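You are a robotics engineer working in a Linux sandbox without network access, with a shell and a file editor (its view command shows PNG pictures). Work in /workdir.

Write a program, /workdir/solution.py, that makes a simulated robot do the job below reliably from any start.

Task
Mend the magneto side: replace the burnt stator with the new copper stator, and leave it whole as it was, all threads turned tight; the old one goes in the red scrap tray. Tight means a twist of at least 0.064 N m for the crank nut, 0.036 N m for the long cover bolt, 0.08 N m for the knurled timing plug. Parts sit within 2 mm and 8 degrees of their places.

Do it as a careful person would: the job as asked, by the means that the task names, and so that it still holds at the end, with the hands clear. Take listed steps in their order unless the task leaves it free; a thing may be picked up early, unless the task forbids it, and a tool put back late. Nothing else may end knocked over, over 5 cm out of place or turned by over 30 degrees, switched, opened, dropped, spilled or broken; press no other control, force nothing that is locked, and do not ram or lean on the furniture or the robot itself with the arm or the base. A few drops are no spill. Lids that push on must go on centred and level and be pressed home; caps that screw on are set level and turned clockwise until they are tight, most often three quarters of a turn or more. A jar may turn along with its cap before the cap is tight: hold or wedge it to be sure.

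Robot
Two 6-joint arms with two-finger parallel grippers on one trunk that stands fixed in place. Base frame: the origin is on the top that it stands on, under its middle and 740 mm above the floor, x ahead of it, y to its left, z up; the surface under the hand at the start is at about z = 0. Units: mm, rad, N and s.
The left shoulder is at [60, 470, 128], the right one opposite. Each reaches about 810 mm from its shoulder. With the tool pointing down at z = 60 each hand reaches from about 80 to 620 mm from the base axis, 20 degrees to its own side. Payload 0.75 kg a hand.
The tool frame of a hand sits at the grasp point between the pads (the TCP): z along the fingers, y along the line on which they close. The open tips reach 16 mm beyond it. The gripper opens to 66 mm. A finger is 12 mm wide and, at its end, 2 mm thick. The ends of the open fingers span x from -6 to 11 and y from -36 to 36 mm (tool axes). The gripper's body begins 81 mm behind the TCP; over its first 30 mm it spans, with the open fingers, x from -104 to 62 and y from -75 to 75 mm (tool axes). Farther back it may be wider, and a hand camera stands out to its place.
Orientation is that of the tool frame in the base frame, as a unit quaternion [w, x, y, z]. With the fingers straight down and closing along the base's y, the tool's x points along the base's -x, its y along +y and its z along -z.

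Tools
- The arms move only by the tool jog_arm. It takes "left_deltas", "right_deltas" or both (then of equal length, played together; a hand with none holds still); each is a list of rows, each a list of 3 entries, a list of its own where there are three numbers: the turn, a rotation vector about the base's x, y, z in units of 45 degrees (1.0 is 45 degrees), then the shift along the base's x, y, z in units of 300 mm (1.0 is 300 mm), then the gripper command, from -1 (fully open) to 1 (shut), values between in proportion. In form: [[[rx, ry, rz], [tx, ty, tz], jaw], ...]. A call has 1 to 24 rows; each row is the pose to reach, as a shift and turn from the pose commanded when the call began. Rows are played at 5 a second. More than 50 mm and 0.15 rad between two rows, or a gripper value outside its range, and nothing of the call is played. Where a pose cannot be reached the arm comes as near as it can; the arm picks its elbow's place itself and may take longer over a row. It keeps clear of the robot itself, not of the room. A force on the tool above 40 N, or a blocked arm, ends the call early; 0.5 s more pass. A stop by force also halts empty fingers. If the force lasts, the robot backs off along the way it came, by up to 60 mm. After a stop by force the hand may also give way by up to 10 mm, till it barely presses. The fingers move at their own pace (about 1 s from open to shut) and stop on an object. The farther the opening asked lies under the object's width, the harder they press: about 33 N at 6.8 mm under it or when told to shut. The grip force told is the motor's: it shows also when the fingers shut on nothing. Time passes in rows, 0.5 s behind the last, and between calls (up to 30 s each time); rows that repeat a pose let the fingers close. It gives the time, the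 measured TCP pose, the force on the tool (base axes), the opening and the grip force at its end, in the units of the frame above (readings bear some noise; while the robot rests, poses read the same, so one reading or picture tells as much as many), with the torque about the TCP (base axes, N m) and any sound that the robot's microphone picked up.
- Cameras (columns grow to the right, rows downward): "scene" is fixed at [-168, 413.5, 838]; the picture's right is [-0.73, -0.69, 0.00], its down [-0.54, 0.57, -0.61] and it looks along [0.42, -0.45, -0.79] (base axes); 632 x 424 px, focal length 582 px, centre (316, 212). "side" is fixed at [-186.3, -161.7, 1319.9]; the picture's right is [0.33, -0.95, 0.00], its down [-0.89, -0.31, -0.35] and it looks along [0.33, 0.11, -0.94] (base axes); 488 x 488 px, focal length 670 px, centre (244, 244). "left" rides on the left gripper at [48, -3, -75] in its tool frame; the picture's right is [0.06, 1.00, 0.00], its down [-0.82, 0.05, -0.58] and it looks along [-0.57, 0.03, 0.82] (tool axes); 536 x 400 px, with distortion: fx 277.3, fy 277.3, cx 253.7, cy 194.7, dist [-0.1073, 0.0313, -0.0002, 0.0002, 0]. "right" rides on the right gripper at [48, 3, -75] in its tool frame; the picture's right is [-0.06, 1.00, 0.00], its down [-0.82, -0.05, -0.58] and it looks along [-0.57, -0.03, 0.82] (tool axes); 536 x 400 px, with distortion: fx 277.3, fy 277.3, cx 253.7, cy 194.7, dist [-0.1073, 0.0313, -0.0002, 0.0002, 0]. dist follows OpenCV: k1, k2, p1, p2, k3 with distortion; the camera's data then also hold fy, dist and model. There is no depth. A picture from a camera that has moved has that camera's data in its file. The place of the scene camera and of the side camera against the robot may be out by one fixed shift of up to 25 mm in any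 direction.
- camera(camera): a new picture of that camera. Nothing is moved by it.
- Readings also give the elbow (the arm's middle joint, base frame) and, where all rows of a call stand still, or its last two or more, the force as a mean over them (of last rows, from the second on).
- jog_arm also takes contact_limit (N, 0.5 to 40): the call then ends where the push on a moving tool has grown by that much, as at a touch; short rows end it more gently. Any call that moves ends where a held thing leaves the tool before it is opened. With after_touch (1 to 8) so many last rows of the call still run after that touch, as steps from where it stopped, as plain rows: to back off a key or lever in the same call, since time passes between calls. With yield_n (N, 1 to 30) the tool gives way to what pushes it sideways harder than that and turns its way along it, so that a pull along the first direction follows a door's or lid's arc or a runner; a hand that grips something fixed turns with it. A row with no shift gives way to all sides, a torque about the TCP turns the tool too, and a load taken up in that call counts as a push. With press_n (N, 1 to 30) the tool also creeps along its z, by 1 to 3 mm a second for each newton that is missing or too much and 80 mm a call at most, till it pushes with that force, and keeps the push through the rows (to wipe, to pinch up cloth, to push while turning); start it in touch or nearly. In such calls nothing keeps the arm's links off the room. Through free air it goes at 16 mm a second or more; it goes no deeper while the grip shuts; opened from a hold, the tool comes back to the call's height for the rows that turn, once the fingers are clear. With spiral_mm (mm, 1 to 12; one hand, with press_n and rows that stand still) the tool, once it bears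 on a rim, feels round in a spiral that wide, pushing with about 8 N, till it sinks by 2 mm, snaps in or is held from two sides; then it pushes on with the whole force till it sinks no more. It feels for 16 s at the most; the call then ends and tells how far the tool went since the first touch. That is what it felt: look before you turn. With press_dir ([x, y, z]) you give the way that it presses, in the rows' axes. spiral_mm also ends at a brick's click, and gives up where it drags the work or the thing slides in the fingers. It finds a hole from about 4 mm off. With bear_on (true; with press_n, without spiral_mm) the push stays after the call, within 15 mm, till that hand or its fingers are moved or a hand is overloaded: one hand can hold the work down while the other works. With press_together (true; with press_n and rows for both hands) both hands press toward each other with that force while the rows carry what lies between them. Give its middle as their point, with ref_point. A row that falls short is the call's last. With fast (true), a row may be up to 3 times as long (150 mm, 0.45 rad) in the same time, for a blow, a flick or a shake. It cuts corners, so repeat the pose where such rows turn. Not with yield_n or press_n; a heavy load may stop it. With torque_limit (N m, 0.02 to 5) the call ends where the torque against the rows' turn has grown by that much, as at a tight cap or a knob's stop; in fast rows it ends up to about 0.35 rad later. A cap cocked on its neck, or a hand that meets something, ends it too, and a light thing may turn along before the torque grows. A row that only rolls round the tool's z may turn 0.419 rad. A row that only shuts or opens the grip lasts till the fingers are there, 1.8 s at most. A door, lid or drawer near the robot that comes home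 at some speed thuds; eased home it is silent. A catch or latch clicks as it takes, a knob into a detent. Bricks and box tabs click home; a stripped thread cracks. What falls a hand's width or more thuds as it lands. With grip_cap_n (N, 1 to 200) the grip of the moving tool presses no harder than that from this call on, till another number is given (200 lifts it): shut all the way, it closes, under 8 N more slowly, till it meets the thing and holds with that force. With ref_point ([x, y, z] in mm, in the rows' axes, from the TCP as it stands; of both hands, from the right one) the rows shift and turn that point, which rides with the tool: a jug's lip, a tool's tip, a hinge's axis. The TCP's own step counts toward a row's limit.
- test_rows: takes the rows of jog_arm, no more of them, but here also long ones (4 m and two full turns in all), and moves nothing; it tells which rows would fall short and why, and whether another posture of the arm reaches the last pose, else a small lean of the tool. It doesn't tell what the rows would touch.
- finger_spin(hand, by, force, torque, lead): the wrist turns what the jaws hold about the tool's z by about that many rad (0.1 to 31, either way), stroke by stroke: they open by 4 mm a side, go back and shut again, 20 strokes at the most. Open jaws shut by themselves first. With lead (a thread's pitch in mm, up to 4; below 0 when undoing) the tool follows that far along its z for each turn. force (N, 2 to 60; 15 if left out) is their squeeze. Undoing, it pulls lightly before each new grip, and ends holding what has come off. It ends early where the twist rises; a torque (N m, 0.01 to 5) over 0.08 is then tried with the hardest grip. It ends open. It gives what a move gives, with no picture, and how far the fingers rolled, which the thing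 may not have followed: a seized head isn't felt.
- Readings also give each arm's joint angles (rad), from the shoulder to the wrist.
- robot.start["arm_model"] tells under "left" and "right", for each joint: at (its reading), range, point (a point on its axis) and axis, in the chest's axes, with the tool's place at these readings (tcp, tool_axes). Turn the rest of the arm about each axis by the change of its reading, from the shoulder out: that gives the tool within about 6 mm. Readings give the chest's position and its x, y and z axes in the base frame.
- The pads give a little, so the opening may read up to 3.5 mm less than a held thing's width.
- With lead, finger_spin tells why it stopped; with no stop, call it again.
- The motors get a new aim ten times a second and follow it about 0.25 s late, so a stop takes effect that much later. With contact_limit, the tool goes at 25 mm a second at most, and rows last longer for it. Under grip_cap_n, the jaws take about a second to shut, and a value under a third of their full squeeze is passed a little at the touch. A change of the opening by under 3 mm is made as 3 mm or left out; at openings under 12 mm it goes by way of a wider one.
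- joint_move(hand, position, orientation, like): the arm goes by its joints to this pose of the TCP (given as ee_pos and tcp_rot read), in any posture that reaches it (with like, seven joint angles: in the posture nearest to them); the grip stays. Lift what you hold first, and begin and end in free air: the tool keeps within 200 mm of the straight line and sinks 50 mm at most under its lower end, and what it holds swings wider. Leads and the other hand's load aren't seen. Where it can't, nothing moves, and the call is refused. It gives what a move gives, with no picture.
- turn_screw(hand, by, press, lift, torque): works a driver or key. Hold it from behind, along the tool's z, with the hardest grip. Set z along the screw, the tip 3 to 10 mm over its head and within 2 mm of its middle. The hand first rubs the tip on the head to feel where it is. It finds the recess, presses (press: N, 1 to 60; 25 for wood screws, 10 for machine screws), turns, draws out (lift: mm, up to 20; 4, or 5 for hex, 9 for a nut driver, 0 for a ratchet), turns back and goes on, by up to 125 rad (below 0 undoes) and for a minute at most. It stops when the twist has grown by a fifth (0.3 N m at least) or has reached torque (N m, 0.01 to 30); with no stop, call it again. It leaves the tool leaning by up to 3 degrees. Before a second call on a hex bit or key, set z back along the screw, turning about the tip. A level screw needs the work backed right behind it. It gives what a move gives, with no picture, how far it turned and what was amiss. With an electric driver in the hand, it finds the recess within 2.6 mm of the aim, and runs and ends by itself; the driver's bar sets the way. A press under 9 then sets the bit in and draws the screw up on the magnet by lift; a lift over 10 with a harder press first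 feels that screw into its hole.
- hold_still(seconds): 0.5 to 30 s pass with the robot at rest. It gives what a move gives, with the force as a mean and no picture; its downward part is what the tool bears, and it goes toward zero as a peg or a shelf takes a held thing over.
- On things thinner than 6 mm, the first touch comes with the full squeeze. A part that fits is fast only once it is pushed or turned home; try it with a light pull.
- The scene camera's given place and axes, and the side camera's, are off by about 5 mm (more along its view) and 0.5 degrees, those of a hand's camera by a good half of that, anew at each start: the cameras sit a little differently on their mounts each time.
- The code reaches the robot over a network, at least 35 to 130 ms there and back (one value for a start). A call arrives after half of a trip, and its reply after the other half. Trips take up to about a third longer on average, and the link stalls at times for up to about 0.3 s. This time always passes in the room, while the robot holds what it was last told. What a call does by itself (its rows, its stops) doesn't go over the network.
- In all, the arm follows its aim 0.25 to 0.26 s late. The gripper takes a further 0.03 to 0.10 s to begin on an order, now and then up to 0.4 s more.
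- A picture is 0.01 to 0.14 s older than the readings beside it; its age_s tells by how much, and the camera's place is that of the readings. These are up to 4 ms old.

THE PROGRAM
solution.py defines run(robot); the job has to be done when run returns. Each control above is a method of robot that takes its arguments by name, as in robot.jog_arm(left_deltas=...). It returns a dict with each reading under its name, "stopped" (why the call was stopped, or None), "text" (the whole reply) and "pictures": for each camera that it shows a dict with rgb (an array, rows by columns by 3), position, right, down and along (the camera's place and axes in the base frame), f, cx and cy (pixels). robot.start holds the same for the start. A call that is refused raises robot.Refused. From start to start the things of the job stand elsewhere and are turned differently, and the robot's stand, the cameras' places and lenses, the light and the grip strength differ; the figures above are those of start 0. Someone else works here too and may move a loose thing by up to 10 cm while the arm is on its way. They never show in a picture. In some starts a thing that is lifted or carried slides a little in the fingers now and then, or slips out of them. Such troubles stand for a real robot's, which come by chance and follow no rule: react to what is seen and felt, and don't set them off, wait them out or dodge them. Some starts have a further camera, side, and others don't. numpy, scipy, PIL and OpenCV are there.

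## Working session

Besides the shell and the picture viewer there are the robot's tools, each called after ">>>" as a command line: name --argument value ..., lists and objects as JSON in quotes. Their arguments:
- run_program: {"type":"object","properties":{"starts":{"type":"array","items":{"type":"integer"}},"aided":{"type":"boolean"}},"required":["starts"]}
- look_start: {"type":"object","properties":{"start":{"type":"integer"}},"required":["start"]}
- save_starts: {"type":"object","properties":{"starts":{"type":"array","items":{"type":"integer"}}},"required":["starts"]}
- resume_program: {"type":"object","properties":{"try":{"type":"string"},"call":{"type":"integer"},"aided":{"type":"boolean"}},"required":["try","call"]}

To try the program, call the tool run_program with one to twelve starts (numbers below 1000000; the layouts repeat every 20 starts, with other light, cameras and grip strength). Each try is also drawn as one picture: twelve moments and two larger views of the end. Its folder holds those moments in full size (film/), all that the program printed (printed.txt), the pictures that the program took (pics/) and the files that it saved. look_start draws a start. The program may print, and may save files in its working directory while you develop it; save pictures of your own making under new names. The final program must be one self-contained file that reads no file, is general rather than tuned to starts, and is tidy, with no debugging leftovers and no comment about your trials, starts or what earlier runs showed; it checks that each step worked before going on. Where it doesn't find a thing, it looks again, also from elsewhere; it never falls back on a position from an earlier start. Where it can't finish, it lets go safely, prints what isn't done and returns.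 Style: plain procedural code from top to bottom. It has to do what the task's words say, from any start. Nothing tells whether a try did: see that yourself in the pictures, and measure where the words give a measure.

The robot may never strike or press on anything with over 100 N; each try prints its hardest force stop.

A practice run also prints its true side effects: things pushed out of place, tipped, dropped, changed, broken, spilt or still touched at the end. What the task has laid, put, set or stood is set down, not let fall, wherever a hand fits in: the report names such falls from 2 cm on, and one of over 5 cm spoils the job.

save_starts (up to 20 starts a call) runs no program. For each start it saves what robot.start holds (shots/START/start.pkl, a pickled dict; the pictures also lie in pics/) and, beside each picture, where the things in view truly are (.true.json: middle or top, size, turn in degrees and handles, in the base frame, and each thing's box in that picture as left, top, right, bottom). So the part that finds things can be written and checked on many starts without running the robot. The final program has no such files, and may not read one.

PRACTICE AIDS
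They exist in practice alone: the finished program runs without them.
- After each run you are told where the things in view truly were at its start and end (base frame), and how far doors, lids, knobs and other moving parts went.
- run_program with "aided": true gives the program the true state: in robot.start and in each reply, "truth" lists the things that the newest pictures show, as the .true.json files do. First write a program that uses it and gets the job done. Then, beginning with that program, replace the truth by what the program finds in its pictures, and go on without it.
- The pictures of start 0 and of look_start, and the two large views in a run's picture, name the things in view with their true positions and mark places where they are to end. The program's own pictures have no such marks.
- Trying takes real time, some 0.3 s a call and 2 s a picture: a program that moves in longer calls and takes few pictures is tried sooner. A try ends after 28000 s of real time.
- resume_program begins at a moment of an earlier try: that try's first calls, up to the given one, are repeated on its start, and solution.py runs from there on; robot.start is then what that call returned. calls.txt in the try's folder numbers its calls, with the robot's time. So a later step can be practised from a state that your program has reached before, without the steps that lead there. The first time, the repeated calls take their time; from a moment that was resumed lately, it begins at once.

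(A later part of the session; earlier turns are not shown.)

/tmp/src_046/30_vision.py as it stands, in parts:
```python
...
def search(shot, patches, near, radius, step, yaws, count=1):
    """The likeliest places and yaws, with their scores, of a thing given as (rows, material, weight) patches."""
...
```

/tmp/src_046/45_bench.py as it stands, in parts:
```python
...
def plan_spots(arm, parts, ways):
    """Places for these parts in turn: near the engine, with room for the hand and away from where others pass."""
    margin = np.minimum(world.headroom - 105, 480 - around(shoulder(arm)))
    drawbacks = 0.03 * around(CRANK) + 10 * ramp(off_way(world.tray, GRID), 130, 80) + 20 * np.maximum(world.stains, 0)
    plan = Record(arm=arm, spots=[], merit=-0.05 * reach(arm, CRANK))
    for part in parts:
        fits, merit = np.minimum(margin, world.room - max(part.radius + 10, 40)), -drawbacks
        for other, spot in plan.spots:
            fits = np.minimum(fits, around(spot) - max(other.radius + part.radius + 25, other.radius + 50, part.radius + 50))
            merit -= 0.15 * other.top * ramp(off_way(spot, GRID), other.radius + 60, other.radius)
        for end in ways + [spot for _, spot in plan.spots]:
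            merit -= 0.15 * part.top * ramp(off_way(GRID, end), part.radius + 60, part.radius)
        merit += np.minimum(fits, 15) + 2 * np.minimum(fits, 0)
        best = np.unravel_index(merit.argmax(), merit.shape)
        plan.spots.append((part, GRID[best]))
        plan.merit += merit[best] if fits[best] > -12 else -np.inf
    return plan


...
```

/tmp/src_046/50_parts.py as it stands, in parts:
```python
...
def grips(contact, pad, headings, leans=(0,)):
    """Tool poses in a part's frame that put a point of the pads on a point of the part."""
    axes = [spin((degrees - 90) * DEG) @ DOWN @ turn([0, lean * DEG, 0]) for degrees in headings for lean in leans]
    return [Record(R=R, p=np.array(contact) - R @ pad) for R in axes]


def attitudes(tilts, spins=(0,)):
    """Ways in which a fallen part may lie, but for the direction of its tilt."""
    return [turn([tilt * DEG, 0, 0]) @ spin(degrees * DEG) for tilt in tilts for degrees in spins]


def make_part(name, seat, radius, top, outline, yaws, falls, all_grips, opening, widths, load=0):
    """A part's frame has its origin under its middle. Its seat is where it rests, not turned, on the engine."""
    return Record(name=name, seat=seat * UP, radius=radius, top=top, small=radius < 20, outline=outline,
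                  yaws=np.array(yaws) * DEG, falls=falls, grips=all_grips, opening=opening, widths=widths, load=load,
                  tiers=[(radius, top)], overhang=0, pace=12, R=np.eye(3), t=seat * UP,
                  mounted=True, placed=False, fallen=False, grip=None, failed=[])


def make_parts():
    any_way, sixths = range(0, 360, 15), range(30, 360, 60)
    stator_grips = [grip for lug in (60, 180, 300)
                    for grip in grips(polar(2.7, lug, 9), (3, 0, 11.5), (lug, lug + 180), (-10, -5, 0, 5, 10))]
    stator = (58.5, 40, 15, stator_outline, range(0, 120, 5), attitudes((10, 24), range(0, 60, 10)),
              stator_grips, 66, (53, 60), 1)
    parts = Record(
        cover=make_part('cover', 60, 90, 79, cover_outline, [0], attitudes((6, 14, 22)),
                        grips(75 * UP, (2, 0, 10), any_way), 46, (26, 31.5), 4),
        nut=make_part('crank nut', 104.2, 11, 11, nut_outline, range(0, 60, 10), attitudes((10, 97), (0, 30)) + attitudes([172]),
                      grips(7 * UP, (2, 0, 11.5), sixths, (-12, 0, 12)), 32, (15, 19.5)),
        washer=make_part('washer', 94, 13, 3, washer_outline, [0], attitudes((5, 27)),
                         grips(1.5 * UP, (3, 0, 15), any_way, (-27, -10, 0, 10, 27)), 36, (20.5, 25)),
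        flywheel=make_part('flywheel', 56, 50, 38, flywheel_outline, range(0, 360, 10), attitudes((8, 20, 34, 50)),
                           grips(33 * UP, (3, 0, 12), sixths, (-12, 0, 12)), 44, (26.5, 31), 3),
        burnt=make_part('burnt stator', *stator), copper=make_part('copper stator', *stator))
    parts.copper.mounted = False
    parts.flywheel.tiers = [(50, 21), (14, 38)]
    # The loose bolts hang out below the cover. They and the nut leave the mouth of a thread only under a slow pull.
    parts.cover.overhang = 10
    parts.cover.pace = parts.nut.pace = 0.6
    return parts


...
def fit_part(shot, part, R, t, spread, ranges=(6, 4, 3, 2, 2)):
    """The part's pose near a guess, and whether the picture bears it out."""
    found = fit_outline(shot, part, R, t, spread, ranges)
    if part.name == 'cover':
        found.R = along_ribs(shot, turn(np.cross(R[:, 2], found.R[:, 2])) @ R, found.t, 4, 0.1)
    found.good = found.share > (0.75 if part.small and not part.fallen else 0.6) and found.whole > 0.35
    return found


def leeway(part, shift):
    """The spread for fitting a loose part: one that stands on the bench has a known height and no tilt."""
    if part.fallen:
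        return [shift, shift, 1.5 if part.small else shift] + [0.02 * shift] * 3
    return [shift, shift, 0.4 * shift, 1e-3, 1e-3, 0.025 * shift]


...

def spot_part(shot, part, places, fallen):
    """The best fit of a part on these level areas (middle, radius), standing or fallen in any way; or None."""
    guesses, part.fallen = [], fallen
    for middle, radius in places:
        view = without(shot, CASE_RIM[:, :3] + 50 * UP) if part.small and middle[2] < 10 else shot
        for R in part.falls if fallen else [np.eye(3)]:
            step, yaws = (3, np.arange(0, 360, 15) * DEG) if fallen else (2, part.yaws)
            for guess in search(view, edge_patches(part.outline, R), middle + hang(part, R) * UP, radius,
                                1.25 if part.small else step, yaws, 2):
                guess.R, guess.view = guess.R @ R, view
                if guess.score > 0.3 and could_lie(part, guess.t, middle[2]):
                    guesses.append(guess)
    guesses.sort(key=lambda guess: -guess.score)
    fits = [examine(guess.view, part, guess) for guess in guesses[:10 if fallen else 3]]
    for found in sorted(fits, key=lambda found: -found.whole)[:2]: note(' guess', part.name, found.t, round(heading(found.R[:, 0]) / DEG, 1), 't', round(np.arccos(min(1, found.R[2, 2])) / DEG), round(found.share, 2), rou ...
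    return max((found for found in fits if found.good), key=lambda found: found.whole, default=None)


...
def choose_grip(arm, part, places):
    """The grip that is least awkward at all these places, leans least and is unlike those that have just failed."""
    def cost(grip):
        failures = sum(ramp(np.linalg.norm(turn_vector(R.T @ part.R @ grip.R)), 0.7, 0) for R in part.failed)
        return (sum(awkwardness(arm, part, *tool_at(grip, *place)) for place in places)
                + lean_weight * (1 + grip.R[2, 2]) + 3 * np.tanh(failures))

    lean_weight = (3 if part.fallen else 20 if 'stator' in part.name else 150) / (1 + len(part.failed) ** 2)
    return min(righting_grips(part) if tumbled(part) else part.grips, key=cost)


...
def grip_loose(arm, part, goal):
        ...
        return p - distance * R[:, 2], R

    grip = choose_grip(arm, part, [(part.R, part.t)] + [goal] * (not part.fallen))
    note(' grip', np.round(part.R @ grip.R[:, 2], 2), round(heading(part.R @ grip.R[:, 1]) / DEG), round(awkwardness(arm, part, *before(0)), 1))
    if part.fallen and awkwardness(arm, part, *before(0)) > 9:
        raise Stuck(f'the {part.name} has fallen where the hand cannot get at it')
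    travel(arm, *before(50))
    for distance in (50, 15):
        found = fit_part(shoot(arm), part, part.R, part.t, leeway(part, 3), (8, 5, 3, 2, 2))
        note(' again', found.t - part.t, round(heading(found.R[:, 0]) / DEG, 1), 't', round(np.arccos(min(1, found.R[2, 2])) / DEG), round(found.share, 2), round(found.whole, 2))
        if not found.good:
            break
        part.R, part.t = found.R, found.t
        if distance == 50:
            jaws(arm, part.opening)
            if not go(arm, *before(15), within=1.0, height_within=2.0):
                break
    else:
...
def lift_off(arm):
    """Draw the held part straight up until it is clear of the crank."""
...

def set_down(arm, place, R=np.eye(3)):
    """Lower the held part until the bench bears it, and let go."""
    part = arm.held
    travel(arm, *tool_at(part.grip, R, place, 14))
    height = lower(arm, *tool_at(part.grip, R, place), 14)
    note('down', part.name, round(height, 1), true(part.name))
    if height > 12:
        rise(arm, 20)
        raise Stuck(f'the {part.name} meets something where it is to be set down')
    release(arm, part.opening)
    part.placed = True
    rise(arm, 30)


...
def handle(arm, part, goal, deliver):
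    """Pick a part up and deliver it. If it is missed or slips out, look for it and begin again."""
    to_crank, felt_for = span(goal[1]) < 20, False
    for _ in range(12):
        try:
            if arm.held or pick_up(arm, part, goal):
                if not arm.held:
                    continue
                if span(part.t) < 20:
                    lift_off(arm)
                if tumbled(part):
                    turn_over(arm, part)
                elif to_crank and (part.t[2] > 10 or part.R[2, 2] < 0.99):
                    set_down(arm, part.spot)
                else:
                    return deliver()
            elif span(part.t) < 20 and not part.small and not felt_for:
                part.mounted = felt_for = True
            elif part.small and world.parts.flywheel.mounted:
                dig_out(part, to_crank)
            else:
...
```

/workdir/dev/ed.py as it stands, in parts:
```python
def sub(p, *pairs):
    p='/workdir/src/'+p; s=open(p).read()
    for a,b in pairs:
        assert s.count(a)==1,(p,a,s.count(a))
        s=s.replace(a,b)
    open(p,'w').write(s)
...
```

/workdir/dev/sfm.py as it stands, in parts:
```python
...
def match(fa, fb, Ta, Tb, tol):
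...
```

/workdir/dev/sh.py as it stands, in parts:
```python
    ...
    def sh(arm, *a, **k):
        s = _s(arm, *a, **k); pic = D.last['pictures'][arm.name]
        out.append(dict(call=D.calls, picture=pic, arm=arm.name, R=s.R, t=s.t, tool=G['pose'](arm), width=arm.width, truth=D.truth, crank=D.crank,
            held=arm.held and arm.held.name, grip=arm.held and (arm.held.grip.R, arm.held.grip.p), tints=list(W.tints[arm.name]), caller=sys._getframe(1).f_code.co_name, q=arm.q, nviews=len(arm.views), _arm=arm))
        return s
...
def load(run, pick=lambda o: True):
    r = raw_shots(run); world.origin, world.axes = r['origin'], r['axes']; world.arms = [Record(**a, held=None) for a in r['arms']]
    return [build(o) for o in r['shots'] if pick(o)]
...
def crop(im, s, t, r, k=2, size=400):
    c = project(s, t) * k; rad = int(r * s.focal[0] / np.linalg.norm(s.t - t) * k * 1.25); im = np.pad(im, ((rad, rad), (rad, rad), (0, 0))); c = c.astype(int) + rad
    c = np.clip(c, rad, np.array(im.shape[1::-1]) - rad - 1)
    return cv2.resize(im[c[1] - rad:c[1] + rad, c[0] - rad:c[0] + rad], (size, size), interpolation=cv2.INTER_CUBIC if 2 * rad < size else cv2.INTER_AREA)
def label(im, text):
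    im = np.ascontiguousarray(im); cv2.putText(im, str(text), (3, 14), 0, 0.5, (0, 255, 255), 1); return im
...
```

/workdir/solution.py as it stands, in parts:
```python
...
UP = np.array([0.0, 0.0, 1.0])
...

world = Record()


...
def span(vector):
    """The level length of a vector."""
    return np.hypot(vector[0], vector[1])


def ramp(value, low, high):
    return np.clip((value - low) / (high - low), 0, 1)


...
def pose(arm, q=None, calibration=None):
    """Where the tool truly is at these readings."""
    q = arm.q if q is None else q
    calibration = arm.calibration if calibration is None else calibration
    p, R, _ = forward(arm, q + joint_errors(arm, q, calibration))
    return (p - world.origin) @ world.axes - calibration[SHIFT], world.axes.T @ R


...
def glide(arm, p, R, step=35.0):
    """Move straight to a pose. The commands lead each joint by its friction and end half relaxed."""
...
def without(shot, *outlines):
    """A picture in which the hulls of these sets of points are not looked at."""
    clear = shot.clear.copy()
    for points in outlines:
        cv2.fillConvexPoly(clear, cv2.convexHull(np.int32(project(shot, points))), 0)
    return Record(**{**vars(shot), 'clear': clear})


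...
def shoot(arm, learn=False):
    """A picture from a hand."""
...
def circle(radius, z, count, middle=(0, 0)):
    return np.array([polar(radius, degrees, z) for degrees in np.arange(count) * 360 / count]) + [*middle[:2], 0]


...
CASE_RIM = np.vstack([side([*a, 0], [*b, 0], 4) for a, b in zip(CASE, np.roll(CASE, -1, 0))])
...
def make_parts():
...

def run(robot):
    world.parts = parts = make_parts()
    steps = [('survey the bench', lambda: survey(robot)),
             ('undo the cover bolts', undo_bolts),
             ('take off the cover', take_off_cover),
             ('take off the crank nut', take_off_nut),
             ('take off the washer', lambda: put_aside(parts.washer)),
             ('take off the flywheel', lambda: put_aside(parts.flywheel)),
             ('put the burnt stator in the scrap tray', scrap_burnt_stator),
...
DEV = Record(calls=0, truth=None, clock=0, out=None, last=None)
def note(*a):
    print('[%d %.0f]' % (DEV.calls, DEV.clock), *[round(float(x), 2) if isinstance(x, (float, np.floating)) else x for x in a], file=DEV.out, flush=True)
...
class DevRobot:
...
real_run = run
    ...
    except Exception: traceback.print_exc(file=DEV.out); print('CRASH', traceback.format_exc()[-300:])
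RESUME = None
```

```bash
cd /workdir; for d in runs/047_*; do echo "--- ${d##*_}"; grep -h "LOST\|STOP\|MISS\|STUCK\|REFUSED\|out of reach" $d/log.txt | sed 's/; the commanded.*//; s/  */ /g' | cut -c1-150; done | head -50; echo; grep "spots" runs/047_start317/log.txt;  n=$(grep -n "== refit the washer" runs/047_start317/log.txt | head -1 | cut -d: -f1); tail -n +$n runs/047_start317/log.txt | grep -v "sight" | cut -c1-170 | head -30;  grep -B8 -A6 STOP runs/047_start307/log.txt | cut -c1-170 | head -30
```

```text
--- start300
--- start301
[530 882] STOP stopped in row 8 (left hand): the held thing left the tool
[531 883] LOST the flywheel left the fingers [ 0.98 -1.71 168.04] T[-17, 23, 91] y-9 t30
[773 1236] LOST the cover does not go into its place as it is held [258.28 299.25 111.91] T[257, 308, 34] y1 t0
--- start302
--- start304
[521 842] LOST the flywheel does not go into its place as it is held [ 85.02 356.4 76.77] T[82, 361, 19] y11 t0
[595 933] STOP stopped in row 6 (left hand): the held thing left the tool
[596 934] LOST the washer left the fingers [-50.3 71.85 134.52] T[-72, 118, 2] y26 t0
--- start306
[475 797] STOP stopped in row 4 (right hand): the held thing left the tool
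[476 798] LOST the flywheel left the fingers [ -21.81 -253.04 129.4 ] T[-25, -256, 19] y-1 t0
--- start307
[711 1150] STOP stopped in row 3 (right hand): the force on the tool passed its limit at 40 N (the readings are from after the
--- start308
[499 855] LOST the copper stator does not sit in its place [ -0.35 -4.17 127.37] T[0, 0, 66] y-1 t0
--- start309
[439 742] LOST the burnt stator left the fingers [ -0.05 -6.04 111.43] T[0, 0, 67] y0 t0
--- start311
--- start313
--- start317
[360 636] STOP stopped in row 4 (right hand): the held thing left the tool
[361 636] LOST the washer left the fingers [-75.12 -46.96 135.69] T[-23, -26, 84] y-39 t0
[613 1020] STOP stopped in row 4 (right hand): the held thing left the tool
[614 1020] LOST the washer left the fingers [-105.92 -85.72 88.08] T[-97, -78, 2] y-11 t0
[658 1095] STOP stopped in row 4 (right hand): the held thing left the tool
[659 1096] LOST the washer left the fingers [-106.39 -77.24 86.87] T[-94, -73, 2] y27 t0
[712 1203] STUCK the washer has fallen where the hand cannot get at it
--- start318

[50 63] spots right -0.47 washer [-155.  -95.] flywheel [-210. -200.] crank nut [   5. -240.] cover [ 170. -465.]
[558 938] == refit the washer
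[563 944]  guess washer [-153.85  -94.64   -4.3 ] -0.0 t 0 1.0 1.0 56 True
[563 944]  guess washer [-32.64 183.87   4.72] 0.0 t 0 0.36 0.36 20 False
[563 944] found washer [-153.85  -94.64   -4.3 ] -0.0 t 0 T[-154, -97, 2] y22 t0
[563 944]  grip [ 0. -0. -1.] 150 0.0
[567 950]  again [0. 0. 0.] -0.0 t 0 0.0 0.0
[573 957]  guess washer [-95.07 -84.44  -3.48] 0.0 t 0 1.0 1.0 56 True
[573 957]  guess washer [-155.3     8.44    0.06] 0.0 t 0 0.18 0.18 10 False
[573 957] found washer [-95.07 -84.44  -3.48] 0.0 t 0 T[-96, -87, 2] y29 t0
[573 957]  grip [ 0.17  0.04 -0.98] -75 6.0
[577 965]  again [-2.27 -2.07 -0.26] 0.0 t 0 0.48 0.48
[582 973]  guess washer [-95.72 -85.76  -2.59] -0.0 t 0 0.83 0.8 45 True
[582 973]  guess washer [-155.96    7.6     0.46] -0.0 t 0 0.18 0.18 10 False
[582 973] found washer [-95.72 -85.76  -2.59] -0.0 t 0 T[-96, -87, 2] y29 t0
[582 973]  grip [ 0.44  0.12 -0.89] 105 2.1
[585 980]  again [3.56 0.2  0.34] -0.0 t 0 0.61 0.61
[590 988]  guess washer [-95.93 -85.71  -3.4 ] -0.2 t 0 0.82 0.82 46 True
[590 988]  guess washer [-156.14    7.26    0.47] -0.0 t 0 0.16 0.16 9 False
[590 988] found washer [-95.93 -85.71  -3.4 ] -0.2 t 0 T[-96, -87, 2] y29 t0
[590 988]  grip [ 0.44  0.12 -0.89] -75 1.6
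[594 997]  again [-0.04 -0.19  2.45] -0.2 t 0 0.88 0.88
[602 1006]  again [-0.   -0.34  1.55] -0.2 t 0 0.77 0.77
[611 1018] shut washer 22.0 [-106.02  -85.95   16.47] T[-94, -83, 2] y38 t0
[612 1018]  hold washer [ 3.35 -0.12  0.07] [ 0. -0.  0.] 0.48 0.38 T[-94, -83, 2] y38 t0
[613 1020] STOP stopped in row 4 (right hand): the held thing left the tool; the commanded pose is now the measured one
[614 1020] LOST the washer left the fingers [-105.92  -85.72   88.08] T[-97, -78, 2] y-11 t0
[622 1033]  guess washer [-96.76 -76.71  -3.08] -0.1 t 0 0.85 0.79 44 True
[622 1033]  guess washer [-155.95    7.31    0.33] -0.0 t 0 0.2 0.2 11 False
[622 1033] found washer [-96.76 -76.71  -3.08] -0.1 t 0 T[-97, -78, 2] y-11 t0
[622 1033]  grip [ 0.17  0.04 -0.98] -75 5.8
[694 1126] found cover [ 190.56 -384.72   -0.3 ] -0.1 t 0 T[193, -376, 34] y0 t0
[694 1126]  grip [-0. -0. -1.] 120 0.0
[697 1131]  again [ 0.43  0.23 -0.22] 0.3 t 0 0.98 0.7
[700 1133]  again [-0.17 -0.02  0.04] 0.5 t 0 0.79 0.5
[703 1137] shut cover 28.5 [ 192.94 -383.11   85.01] T[193, -376, 34] y0 t0
[704 1137]  hold cover [ 0.44 -0.06  0.48] [0.   0.03 0.3 ] 0.82 0.39 T[193, -376, 34] y0 t0
[708 1146]  hold cover [0.26 0.   0.17] [-0.12  0.37 -0.1 ] 0.9 0.43 T[-3, 9, 163] y0 t0
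[710 1149]  over cover [  1.18   1.19 161.7 ] T[-1, 9, 110] y0 t0
[711 1150] STOP stopped in row 3 (right hand): the force on the tool passed its limit at 40 N (the readings are from after the
[712 1150]  rests cover 2.3 [  1.96   1.59 147.95] T[-1, 8, 98] y0 t1
[717 1155]  lies cover [ 0.25 -0.01  0.07] [ 0.04 -0.06 -0.1 ] 1.0 0.7 T[-1, 9, 94] y0 t0
[717 1155] == tighten the cover bolts
[722 1165] sight left 9 133 0.83 [0.2  0.6  0.13] [-0.04  0.02 -0.03]
[767 1268]  twist 0.11 0.06 9.1 110.19
[768 1269]  twist 0.16 0.06 9.1 109.89
```

```bash
cd /workdir; grep -B6 -A14 "LOST" runs/047_start308/log.txt | cut -c1-170 | head -24; cat dev/sh.py | head -50
```

```text
[491 845]  rests copper stator 2.2 [-0.3  -4.46 81.99] T[0, 0, 68] y0 t3
[492 847]  press 8 [-0.41 -4.64 81.3 ] [2.4, 5.2, 13.6] T[0, 0, 67] y-1 t2
[493 848]  press 12 [-0.21 -4.72 81.14] [2.3, 6.2, 21.8] T[0, 0, 67] y-1 t2
[494 850] heard: snap
[494 850]  press 15 [ 0.05 -4.8  80.49] [2.3, 4.5, 25.8] T[0, 0, 66] y-1 t0
[499 855]  lies copper stator [ 0.61 -0.21 -0.22] [ 0.44 -0.34 -0.46] 0.54 0.54 T[0, 0, 66] y-1 t0
[499 855] LOST the copper stator does not sit in its place [ -0.35  -4.17 127.37] T[0, 0, 66] y-1 t0
[506 866]  guess copper stator [-0.46  0.79 57.94] -0.2 t 1 0.8 0.8 172 True
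[506 866]  guess copper stator [-0.5   0.55 58.34] -0.3 t 1 0.79 0.79 170 True
[506 866] found copper stator [-0.46  0.79 57.94] -0.2 t 1 T[0, 0, 66] y-1 t0
[506 866]  grip [-0.01  0.19 -0.98] 180 0.7
[509 876]  again [ 0.72 -0.83  1.09] -0.6 t 1 0.71 0.71
[514 881]  again [0.21 0.15 0.37] -0.3 t 2 0.65 0.64
[534 912] shut copper stator 56.6 [-2.22  0.52 80.16] T[0, 0, 66] y-1 t0
[535 912]  hold copper stator [-0.06 -0.01 -0.02] [ 0.77 -0.59 -0.34] 0.57 0.5 T[0, 0, 66] y-1 t0
[536 914] heard: pop
[538 917] lifted copper stator [ -2.46   1.68 138.64] T[1, 1, 124] y0 t5
[545 928] down copper stator 2.8 T[-87, -305, 9] y0 t2
[552 936]  guess copper stator [ -82.76 -306.23    0.6 ] 0.1 t 0 0.71 0.71 153 True
[552 936] found copper stator [ -82.76 -306.23    0.6 ] 0.1 t 0 T[-87, -305, 8] y0 t0
[552 936]  grip [-0.    0.17 -0.98] -180 0.0
exec(open('/workdir/dev/off.py').read()); load_src()
def raw_shots(run):
    """replay a run with its own program and keep each hand picture with its pose"""
    os.makedirs('/tmp/shots', exist_ok=True); cache = f'/tmp/shots/{run}.pkl'
    if os.path.exists(cache): return pickle.load(open(cache, 'rb'))
    G = {}; exec(compile(open(f'/workdir/runs/{run}/solution.py').read(), run, 'exec'), G)
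    out = []; _s = G['shoot']; D = G['DEV']; D.out = open('/dev/null', 'w'); W = G['world']
    def sh(arm, *a, **k):
        s = _s(arm, *a, **k); pic = D.last['pictures'][arm.name]
        out.append(dict(call=D.calls, picture=pic, arm=arm.name, R=s.R, t=s.t, tool=G['pose'](arm), width=arm.width, truth=D.truth, crank=D.crank,
            held=arm.held and arm.held.name, grip=arm.held and (arm.held.grip.R, arm.held.grip.p), tints=list(W.tints[arm.name]), caller=sys._getframe(1).f_code.co_name, q=arm.q, nviews=len(arm.views), _arm=arm))
        return s
    G['shoot'] = sh; _m = G['map_bench']
    def mb(*a, **k):
        for o in out: o['R'], o['t'] = G['lens_pose'](o['_arm'], o['q'], o['_arm'].calibration); o['tool'] = G['pose'](o['_arm'], o['q']); o['survey'] = True
        return _m(*a, **k)
    G['map_bench'] = mb
    try: G['real_run'](G['DevRobot'](None, (run, 10**6)))
    except G['DevEnd']: pass
    for o in out: del o['_arm']
    res = dict(shots=out, origin=W.origin, axes=W.axes, arms=[{k: v for k, v in vars(a).items() if k != 'held'} for a in W.arms])
    pickle.dump(res, open(cache, 'wb')); return res
def build(o):
    world.tints = {o['arm']: list(o['tints'])}
    s = make_shot(o['picture'], o['arm'], o['R'], o['t'], False); s.width = o['width']; s.tool = o['tool']; mask_fingers(s, *o['tool'], 7 if o['nviews'] > 5 else 21)
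    s.truth, s.call, s.caller, s.held, s.grip, s.crank, s.q, s.rgb = o['truth'], o['call'], o['caller'], o['held'], o['grip'], o['crank'], o['q'], np.array(o['picture']['rgb'], np.uint8)
    s.survey = o.get('survey', False); s.arm = [a for a in world.arms if a.name == o['arm']][0]; s.name = str(s.call)
    return s
def load(run, pick=lambda o: True):
    r = raw_shots(run); world.origin, world.axes = r['origin'], r['axes']; world.arms = [Record(**a, held=None) for a in r['arms']]
    return [build(o) for o in r['shots'] if pick(o)]
def tru(s, name):
    t = [t for t in s.truth if name in t['name'] and 'centre' in t]
    return (np.array(t[0]['centre']) - s.crank, (t[0]['yaw'] + 90) * DEG) if t else None
def crop(im, s, t, r, k=2, size=400):
    c = project(s, t) * k; rad = int(r * s.focal[0] / np.linalg.norm(s.t - t) * k * 1.25); im = np.pad(im, ((rad, rad), (rad, rad), (0, 0))); c = c.astype(int) + rad
    c = np.clip(c, rad, np.array(im.shape[1::-1]) - rad - 1)
    return cv2.resize(im[c[1] - rad:c[1] + rad, c[0] - rad:c[0] + rad], (size, size), interpolation=cv2.INTER_CUBIC if 2 * rad < size else cv2.INTER_AREA)
def label(im, text):
    im = np.ascontiguousarray(im); cv2.putText(im, str(text), (3, 14), 0, 0.5, (0, 255, 255), 1); return im
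I3 = np.eye(3)
```

```bash
cd /workdir; python - <<'EOF'
import glob,re,numpy as np,collections
D=collections.defaultdict(list)
for f in sorted(glob.glob('runs/03[7-9]_*/log.txt')+glob.glob('runs/047_*/log.txt')):
    for l in open(f):
        m=re.search(r'  (lies|hold) ([a-z ]+) \[(.*?)\] \[(.*?)\] ([\d.]+) ([\d.]+)',l)
        if m: D[m[1],m[2]].append((float(m[5]),float(m[6]),np.linalg.norm([float(x) for x in m[3].split()]),np.linalg.norm([float(x) for x in m[4].split()])))
        m=re.search(r'found ([a-z ]+) ',l)
        if m: last=m[1]
        m=re.search(r'  again .* ([\d.]+) ([\d.]+)$',l)
        if m: D['again',last].append((float(m[1]),float(m[2]),0,0))
np.set_printoptions(precision=2,suppress=True,linewidth=200)
for k,v in sorted(D.items()):
    v=np.array(v); print(k,len(v),'share',np.sort(v[:,0])[:7],'med',np.median(v[:,0]),'| whole',np.sort(v[:,1])[:4], '| off', np.sort(v[:,2])[-3:] if k[0]=='lies' else '', np.sort(v[:,3])[-3:] if k[0]=='lies' else '')
EOF
```

```text
('again', 'burnt stator') 2 share [0.74 0.81] med 0.775 | whole [0.72 0.81] | off  
('again', 'copper stator') 54 share [0.63 0.64 0.65 0.65 0.65 0.66 0.66] med 0.725 | whole [0.62 0.63 0.63 0.63] | off  
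('again', 'cover') 152 share [0.79 0.79 0.82 0.82 0.84 0.84 0.85] med 0.93 | whole [0.5  0.52 0.55 0.55] | off  
('again', 'crank nut') 22 share [0.88 0.92 0.93 0.93 0.94 0.95 0.95] med 0.97 | whole [0.88 0.92 0.93 0.93] | off  
('again', 'flywheel') 56 share [0.66 0.7  0.72 0.74 0.75 0.8  0.83] med 0.92 | whole [0.53 0.57 0.58 0.67] | off  
('again', 'nut') 22 share [0.89 0.93 0.93 0.95 0.95 0.95 0.95] med 0.96 | whole [0.89 0.92 0.93 0.95] | off  
('again', 'washer') 77 share [0.   0.   0.   0.   0.   0.   0.04] med 0.84 | whole [0. 0. 0. 0.] | off  
('hold', 'burnt stator') 1 share [0.64] med 0.64 | whole [0.57] | off  
('hold', 'copper stator') 54 share [0.29 0.4  0.42 0.47 0.55 0.55 0.56] med 0.63 | whole [0.26 0.35 0.38 0.41] | off  
('hold', 'cover') 205 share [0.23 0.32 0.35 0.42 0.45 0.47 0.47] med 0.88 | whole [0.12 0.17 0.18 0.21] | off  
('hold', 'crank nut') 11 share [0.69 0.74 0.96 1.   1.   1.   1.  ] med 1.0 | whole [0.55 0.61 0.69 0.73] | off  
('hold', 'flywheel') 52 share [0.54 0.66 0.67 0.7  0.71 0.74 0.74] med 0.855 | whole [0.31 0.41 0.41 0.44] | off  
('hold', 'nut') 11 share [0.8  0.96 0.96 0.98 0.98 1.   1.  ] med 1.0 | whole [0.63 0.69 0.69 0.71] | off  
('hold', 'washer') 27 share [0.33 0.48 0.61 0.61 0.62 0.62 0.66] med 0.73 | whole [0.27 0.38 0.48 0.48] | off  
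('lies', 'copper stator') 24 share [0.54 0.63 0.66 0.73 0.74 0.74 0.74] med 0.765 | whole [0.54 0.63 0.64 0.73] | off [0.87 0.95 1.13] [0.92 0.95 1.08]
('lies', 'cover') 111 share [0.34 0.49 0.51 0.54 0.55 0.61 0.63] med 0.89 | whole [0.25 0.36 0.37 0.39] | off [5.69 6.07 6.81] [3.92 3.95 4.79]
('lies', 'flywheel') 23 share [0.85 0.88 0.88 0.88 0.9  0.9  0.9 ] med 0.91 | whole [0.82 0.85 0.85 0.85] | off [0.76 0.8  1.09] [1.   4.07 5.97]
```

```bash
cd /workdir; sed -n 50,80p dev/sh.py; cat > /tmp/w/v1.py <<'EOF'
exec(open('/workdir/dev/sh.py').read())
S=load('047_start317', lambda o: 570<o['call']<615)
ims=[label(crop(cv2.resize(s.rgb,None,fx=2,fy=2),s,np.array([-96,-87,2.]),45),s.call) for s in S][:8]
while len(ims)<8: ims.append(np.zeros_like(ims[0]))
cv2.imwrite('/tmp/m.png', np.vstack([np.hstack(ims[:4]),np.hstack(ims[4:])])[...,::-1])
EOF
python /tmp/w/v1.py 2>&1 | tail -3
```

```text
Stopped because the washer has fallen where the hand cannot get at it. Not done: refit the washer; refit and tighten the crank nut; refit the cover; tighten the cover bolts; tighten the timing plug
```

View /tmp/m.png

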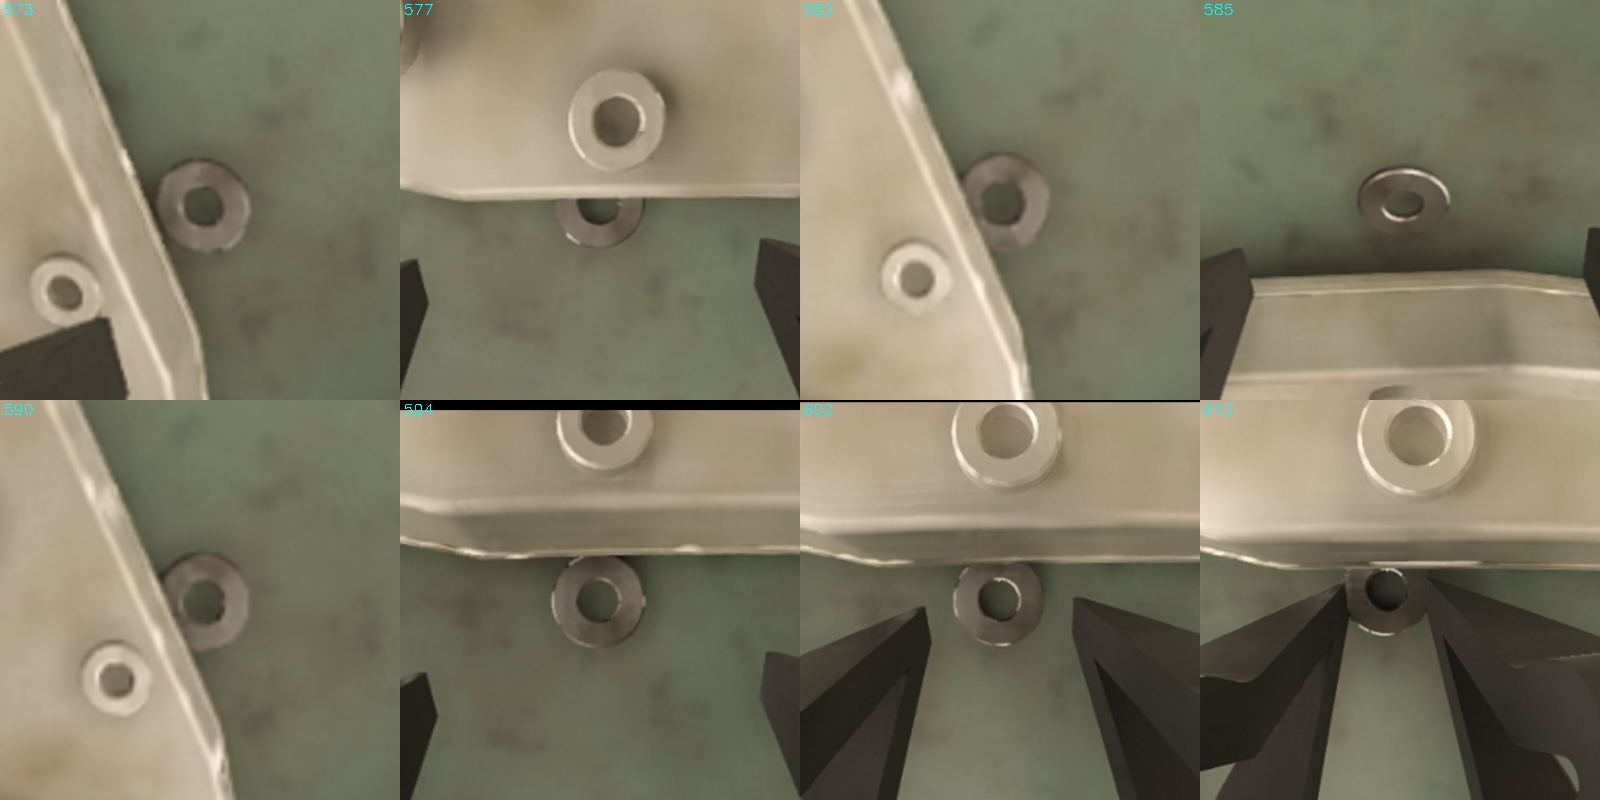

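```bash
cd /workdir; python - <<'EOF'
import glob,re,numpy as np,collections
T=collections.defaultdict(list); F=collections.defaultdict(list)
for f in sorted(glob.glob('runs/039_*/log.txt')+glob.glob('runs/04[3-7]_*/log.txt')):
    L=open(f).read().split('\n'); G=collections.defaultdict(list)
    for l in L:
        m=re.match(r'\[(\d+) \d+\]  guess ([a-z ]+) \[(.*?)\] .* ([\d.]+) ([\d.]+) (\d+) (True|False)',l)
        if m: G[m[1],m[2]].append((np.array([float(x) for x in m[3].split()]),float(m[4]),float(m[5]),m[7]=='True'))
    for (c,n),v in G.items():
        good=[x for x in v if x[3]]
        if good: T[n].append(max(x[2] for x in good))
        F[n]+=[x[2] for x in v if not x[3] and all(np.linalg.norm(x[0]-g[0])>10 for g in good)]
np.set_printoptions(precision=2,suppress=True,linewidth=200)
for n in T: print(n,len(T[n]),np.sort(T[n])[:8],'| false',len(F[n]),np.sort(F[n])[-8:])
EOF
grep -h "tray .* copper" runs/039_*/log.txt runs/047_*/log.txt | sed 's/\[[^]]*\]//g' | awk '{print $2, $4}' | sort -k2 -n | head -5; grep -h " tray" runs/047_*/log.txt | grep -v copper | sed 's/\[[^]]*\]//g' | awk '{print $2}' | sort -n | head -8 | xargs; grep -h "spots" runs/047_*/log.txt | cut -c1-150
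```

```text
washer 122 [0.57 0.61 0.61 0.61 0.61 0.62 0.62 0.62] | false 360 [0.59 0.59 0.59 0.59 0.59 0.59 0.59 0.59]
cover 36 [0.73 0.79 0.82 0.82 0.83 0.85 0.85 0.86] | false 11 [0.33 0.34 0.39 0.39 0.41 0.41 0.44 0.44]
crank nut 29 [0.63 0.63 0.67 0.67 0.73 0.73 0.76 0.82] | false 85 [0.6  0.6  0.62 0.62 0.62 0.62 0.63 0.67]
flywheel 18 [0.78 0.81 0.82 0.83 0.85 0.85 0.87 0.87] | false 5 [0.15 0.16 0.16 0.16 0.34]
burnt stator 13 [0.69 0.75 0.76 0.77 0.78 0.8  0.81 0.81] | false 0 []
copper stator 14 [0.69 0.71 0.71 0.74 0.74 0.75 0.76 0.76] | false 2 [0.24 0.48]
0.65 0.39
0.87 0.48
0.98 0.48
0.57 0.54
0.84 0.58
put put put put put put put put
[50 64] spots left -2.36 washer [-155.   65.] flywheel [-85. 180.] crank nut [-205.  125.] cover [260. 270.]
[50 66] spots left 2.44 washer [-155.   70.] flywheel [-95. 175.] crank nut [-220.  115.] cover [255. 300.]
[50 67] spots left -6.03 washer [-135.  130.] crank nut [-105.  205.] cover [225. 205.] flywheel [-235.  170.]
[50 64] spots left -18.69 washer [-140.  120.] crank nut [-215.   95.] cover [250. 395.] flywheel [ 80. 360.]
[50 64] spots right -4.89 flywheel [ -25. -260.] crank nut [-120. -195.] washer [-155.  -70.] cover [ 170. -475.]
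[50 65] spots right -12.03 washer [  10. -240.] crank nut [-245.  -95.] cover [ 190. -385.] flywheel [  80. -530.]
[50 65] spots left 0.72 washer [-155.   55.] flywheel [-105.  165.] crank nut [-225.   90.] cover [255. 275.]
[50 63] spots left -1.63 washer [-170.  115.] flywheel [110. 265.] crank nut [-240.   90.] cover [290. 300.]
[64 89] spots right 0.25 flywheel [-160. -145.] washer [ 110. -235.] crank nut [  10. -240.] cover [ 260. -275.]
[50 65] spots left 0.75 washer [-115.  135.] crank nut [-35. 185.] flywheel [-230.  145.] cover [275. 260.]
[50 63] spots right -0.47 washer [-155.  -95.] flywheel [-210. -200.] crank nut [   5. -240.] cover [ 170. -465.]
[64 87] spots right -0.33 flywheel [-185. -150.] washer [ 105. -225.] crank nut [   5. -240.] cover [ 255. -275.]
```

```bash
cd /workdir; cat > /tmp/w/e5.py <<'EOF'
exec(open('/workdir/dev/ed.py').read())
sub('50_parts.py',
("""    stator = (58.5, 40, 15,""", """    washer_grips = [grip for lean in (-27, -10, 0, 10, 27)
                    for grip in grips(1.5 * UP, (3 - lean / 9, 0, 15), any_way, [lean])]
    stator = (58.5, 40, 15,"""),
("""attitudes((5, 27)),
                         grips(1.5 * UP, (3, 0, 15), any_way, (-27, -10, 0, 10, 27)), 36, (20.5, 25)),""",
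 """attitudes((5, 27)), washer_grips, 36, (20.5, 25)),"""),
("""    found.good = found.share > (0.75 if part.small and not part.fallen else 0.6) and found.whole > 0.35
""", """    needed = 0.5 if 'stator' in part.name else 0.75 if part.small and not part.fallen else 0.6
    found.good = found.share > needed and found.whole > 0.35
"""),
("""def spot_part(shot, part, places, fallen):""", '''def beside_case(shot, part, t):
    """The picture without the case, if this may hide some of a small part at the level of t."""
    return without(shot, CASE_RIM[:, :3] + 50 * UP) if part.small and t[2] < 10 else shot


def spot_part(shot, part, places, fallen):'''),
("view = without(shot, CASE_RIM[:, :3] + 50 * UP) if part.small and middle[2] < 10 else shot", "view = beside_case(shot, part, middle)"),
("""        found = fit_part(shoot(arm), part, part.R, part.t, leeway(part, 3), (8, 5, 3, 2, 2))
""", """        shot = beside_case(shoot(arm), part, part.t)
        found = fit_part(shot, part, part.R, part.t, leeway(part, 3), (8, 5, 3, 2, 2))
"""),
("(3 if part.fallen else 20 if 'stator' in part.name else 150) / (1 + len(part.failed) ** 2)",
 "(3 if part.fallen else part.lean_weight) / (1 + len(part.failed) ** 2)"),
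("tiers=[(radius, top)], overhang=0, pace=12, R=np.eye(3), t=seat * UP,", "tiers=[(radius, top)], overhang=0, pace=12, lean_weight=150, R=np.eye(3), t=seat * UP,"),
("""    parts.flywheel.tiers = [(50, 21), (14, 38)]
""", """    parts.flywheel.tiers = [(50, 21), (14, 38)]
    parts.burnt.lean_weight = parts.copper.lean_weight = 20
    parts.washer.lean_weight = 30
"""),
("""                if span(part.t) < 20:
                    lift_off(arm)
                if tumbled""", """                if span(part.t) < 20:
                    lift_off(arm)
                else:
                    draw_back(arm)
                if tumbled"""),
("""def set_down(arm, place""", '''def draw_back(arm):
    """Move back along the fingers, which also frees a part that lies under the edge of the case."""
    p, R = pose(arm)
    glide(arm, p - 45 * R[:, 2], R, 15)


def set_down(arm, place'''))
sub('45_bench.py',
("""    plan = Record(arm=arm, spots=[],""", """    drawbacks += 5 * ramp(world.room, 110, 40)
    plan = Record(arm=arm, spots=[],"""))
EOF
python /tmp/w/e5.py; ./build.sh; cat > /tmp/w/sp.py <<'EOF'
import os,sys; os.environ['OMP_NUM_THREADS']='1'
import numpy as np, cv2
ims=[]
for run in sys.argv[2:]:
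    G = {}; exec(compile(open('/workdir/solution.py').read(), run, 'exec'), G)
    G['DEV'].out=open('/dev/null','w'); W=G['world']; W.parts=G['make_parts']()
    G['survey'](G['DevRobot'](None,(run,10**6)))
    im=cv2.applyColorMap(np.uint8(np.clip(W.room*2,0,255)),cv2.COLORMAP_BONE)
    im=cv2.resize(im,None,fx=2,fy=2)
    px=lambda p:(int((p[1]/5+150)*2),int((p[0]/5+150)*2))
    s=''
    for n,p in vars(W.parts).items():
        cv2.circle(im,px(p.spot),int(p.radius*0.4),(0,0,255) if n in('burnt','copper') else (0,255,0),1); 
        if n not in ('burnt','copper'): s+=f" {n} {p.spot[:2].astype(int).tolist()} e{int(G['beyond_case'](p.spot))} h{int(G['on_map'](W.headroom,p.spot[None])[0])}"
    cv2.circle(im,px([0,0]),28,(255,255,0),1)
    print(run[-3:],W.arm.name,s); ims.append(im[100:500,40:560])
cv2.imwrite(sys.argv[1],np.vstack([np.hstack(ims[i:i+3]) for i in range(0,len(ims),3)]))
EOF
python /tmp/w/sp.py /tmp/w/a.png 047_start30{0,1,2,4,6,7} & python /tmp/w/sp.py /tmp/w/b.png 047_start3{08,09,11,13,17,18}; wait; python -c "
import cv2,numpy as np
cv2.imwrite('/tmp/m.png',cv2.resize(np.vstack([cv2.imread('/tmp/w/a.png'),cv2.imread('/tmp/w/b.png')]),None,fx=0.8,fy=0.8,interpolation=cv2.INTER_AREA))"
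```

```text
300 left  cover [260, 270] e266 h150 nut [-195, 115] e108 h162 washer [-155, 50] e63 h119 flywheel [-105, 195] e121 h119
301 left  cover [255, 300] e288 h155 nut [-195, 115] e108 h162 washer [-155, 50] e63 h119 flywheel [-105, 195] e121 h120
302 left  cover [120, 390] e289 h163 nut [-105, 210] e133 h148 washer [-165, 160] e127 h151 flywheel [220, 200] e186 h119
304 left  cover [250, 395] e365 h121 nut [-235, 90] e143 h136 washer [-160, 120] e91 h163 flywheel [80, 360] e259 h110
306 right  cover [170, -475] e310 h123 nut [-120, -195] e61 h136 washer [-155, -70] e61 h116 flywheel [-25, -260] e81 h119
307 right  cover [120, -545] e376 h115 nut [-245, -95] e155 h124 washer [10, -240] e64 h122 flywheel [185, -380] e216 h120
308 left  cover [255, 275] e268 h120 nut [-190, 125] e113 h173 washer [-155, 55] e63 h123 flywheel [-95, 195] e115 h124
309 left  cover [170, 460] e374 h120 nut [-195, 125] e116 h165 washer [140, 280] e208 h120 flywheel [255, 300] e288 h123
311 right  cover [190, -425] e261 h220 nut [265, -275] e224 h120 washer [185, -270] e146 h120 flywheel [-185, -170] e113 h140
313 left  cover [275, 260] e266 h135 nut [-225, 140] e145 h129 washer [-150, 165] e122 h158 flywheel [-60, 235] e135 h130
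317 right  cover [170, -465] e300 h128 nut [5, -240] e63 h128 washer [-190, -105] e103 h125 flywheel [-225, -215] e161 h123
318 right  cover [190, -415] e251 h220 nut [265, -275] e224 h121 washer [185, -260] e143 h120 flywheel [-205, -155] e129 h125
```

View /tmp/m.png

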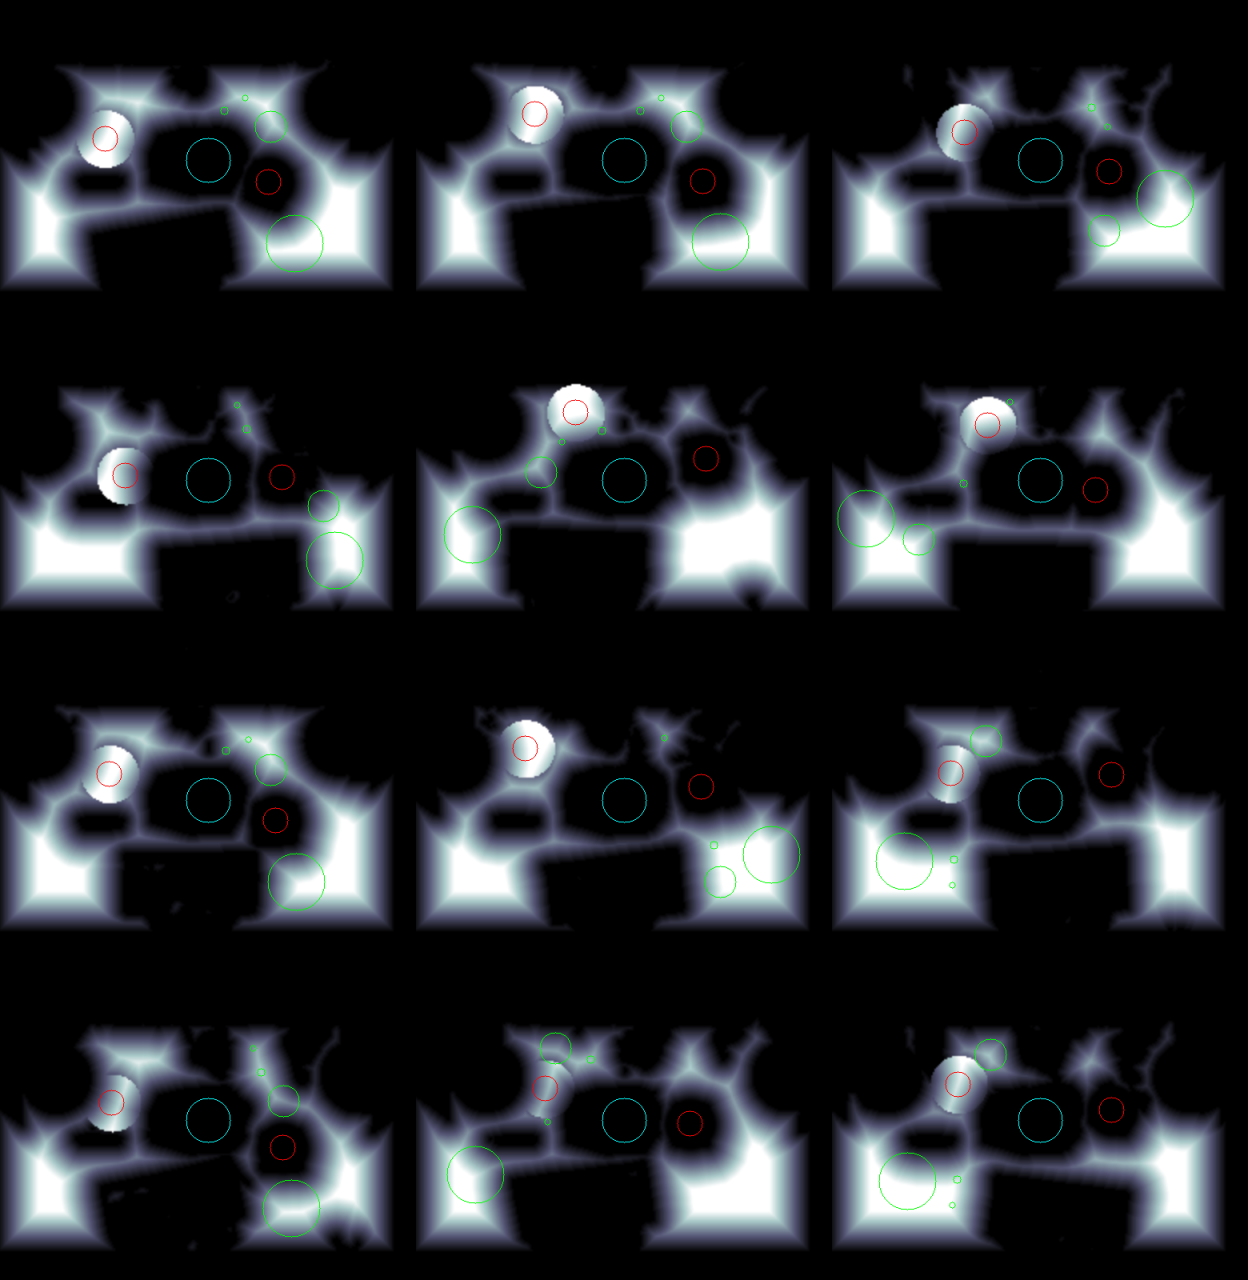

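```bash
cd /workdir; cat > dev/switch.py <<'EOF'
"""usage: switch.py RUN CALL 'statements': replay RUN with its own program up to CALL, then go on with the present source"""
import sys,glob
run,n,todo=sys.argv[1],int(sys.argv[2]),sys.argv[3]
old=open(f'/workdir/runs/{run}/solution.py').read(); old=old[:old.rindex('RESUME = ')]
new=''.join(open(f).read() for f in sorted(glob.glob('/workdir/src/[1-6]*.py'))).replace('world = Record()\n','').replace('def run(robot):','def new_run(robot):')
open('/workdir/solution.py','w').write(old+f'''
RESUME = ({run!r}, {n})
NEW = {new!r}
class Switch(BaseException): pass
old_call = call
def call(control, **k):
    r = old_call(control, **k)
    if DEV.calls == {n}: raise Switch()
    return r
def run(robot):
    DEV.out = open('log.txt', 'w')
    try:
        try: real_run(DevRobot(robot, RESUME))
        except Switch: pass
        exec(NEW, globals())
        for name, part in vars(make_parts()).items():
            mine = getattr(world.parts, name)
            for key, value in vars(part).items():
                if key not in ('R', 't', 'mounted', 'placed', 'fallen', 'grip', 'failed'): setattr(mine, key, value)
        note('SWITCH')
        exec({todo!r}, globals())
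        note('DONE')
    except Exception: traceback.print_exc(file=DEV.out); print('CRASH', traceback.format_exc()[-300:])
''')
EOF
python dev/switch.py 047_start317 567 'refit_washer()'; sed -n 565,570p runs/047_start317/calls.txt | cut -c1-100
```

```text
565 948.0 s jog_arm
566 949.8 s jog_arm
567 949.9 s camera
568 951.1 s jog_arm
569 951.8 s jog_arm
570 953.8 s jog_arm
```

>>> resume_program --try "047_start317" --call 567 --aided true

```text
start 317: the program ran to its end; ended at 1263 s after 207 calls; force stops 0; side effects: none; picture: runs/048_start317/film.png
truly, at the start (base frame, mm): small sprocket middle [220.0, -172.0, 69.0], turned -90.0 degrees; domed magneto cover middle [194.0, -31.0, 94.0], turned -90.0 degrees; neutral switch middle [150.0, -165.0, 64.0], turned -90.0 degrees; copper stator middle [97.0, -286.0, 8.0], turned 107.0 degrees; sprocket collar middle [220.0, -172.0, 81.0], turned -90.0 degrees; long cover bolt middle [266.0, -77.0, 88.0], turned -90.0 degrees; long cover bolt middle [192.0, 40.0, 88.0], turned -90.0 degrees; long cover bolt middle [127.0, -82.0, 88.0], turned -90.0 degrees; knurled timing plug middle [195.0, -40.0, 130.0], turned -90.0 degrees; mag scrap top [205.0, 167.0, 4.0], turned -91.0 degrees; leaflet middle [442.0, -168.0, 133.0], turned -81.0 degrees
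truly, at the end (base frame, mm): small flywheel middle [195.0, -40.0, 75.0], turned -89.0 degrees; thick washer middle [195.0, -40.0, 96.0], turned -51.0 degrees; small sprocket middle [220.0, -172.0, 69.0], turned -90.0 degrees; hollow dowel middle [125.0, 0.0, 60.0], turned -90.0 degrees; domed magneto cover middle [368.0, -496.0, 34.0], turned -90.0 degrees; oil seal middle [220.0, -172.0, 55.0], turned -90.0 degrees; neutral switch middle [150.0, -165.0, 64.0], turned -90.0 degrees; copper stator middle [195.0, -40.0, 66.0], turned -90.0 degrees; pick-up coil middle [253.0, -40.0, 64.0], turned -90.0 degrees; sprocket collar middle [220.0, -172.0, 81.0], turned -90.0 degrees; crank nut middle [202.0, -279.0, 6.0], turned 89.0 degrees; long cover bolt middle [439.0, -542.0, 37.0], turned 99.0 degrees; long cover bolt middle [365.0, -425.0, 37.0], turned 82.0 degrees; long cover bolt middle [300.0, -547.0, 37.0], turned 118.0 degrees; knurled timing plug middle [369.0, -504.0, 70.0], turned -90.0 degrees; burnt stator middle [206.0, 167.0, 12.0], turned -90.0 degrees
```

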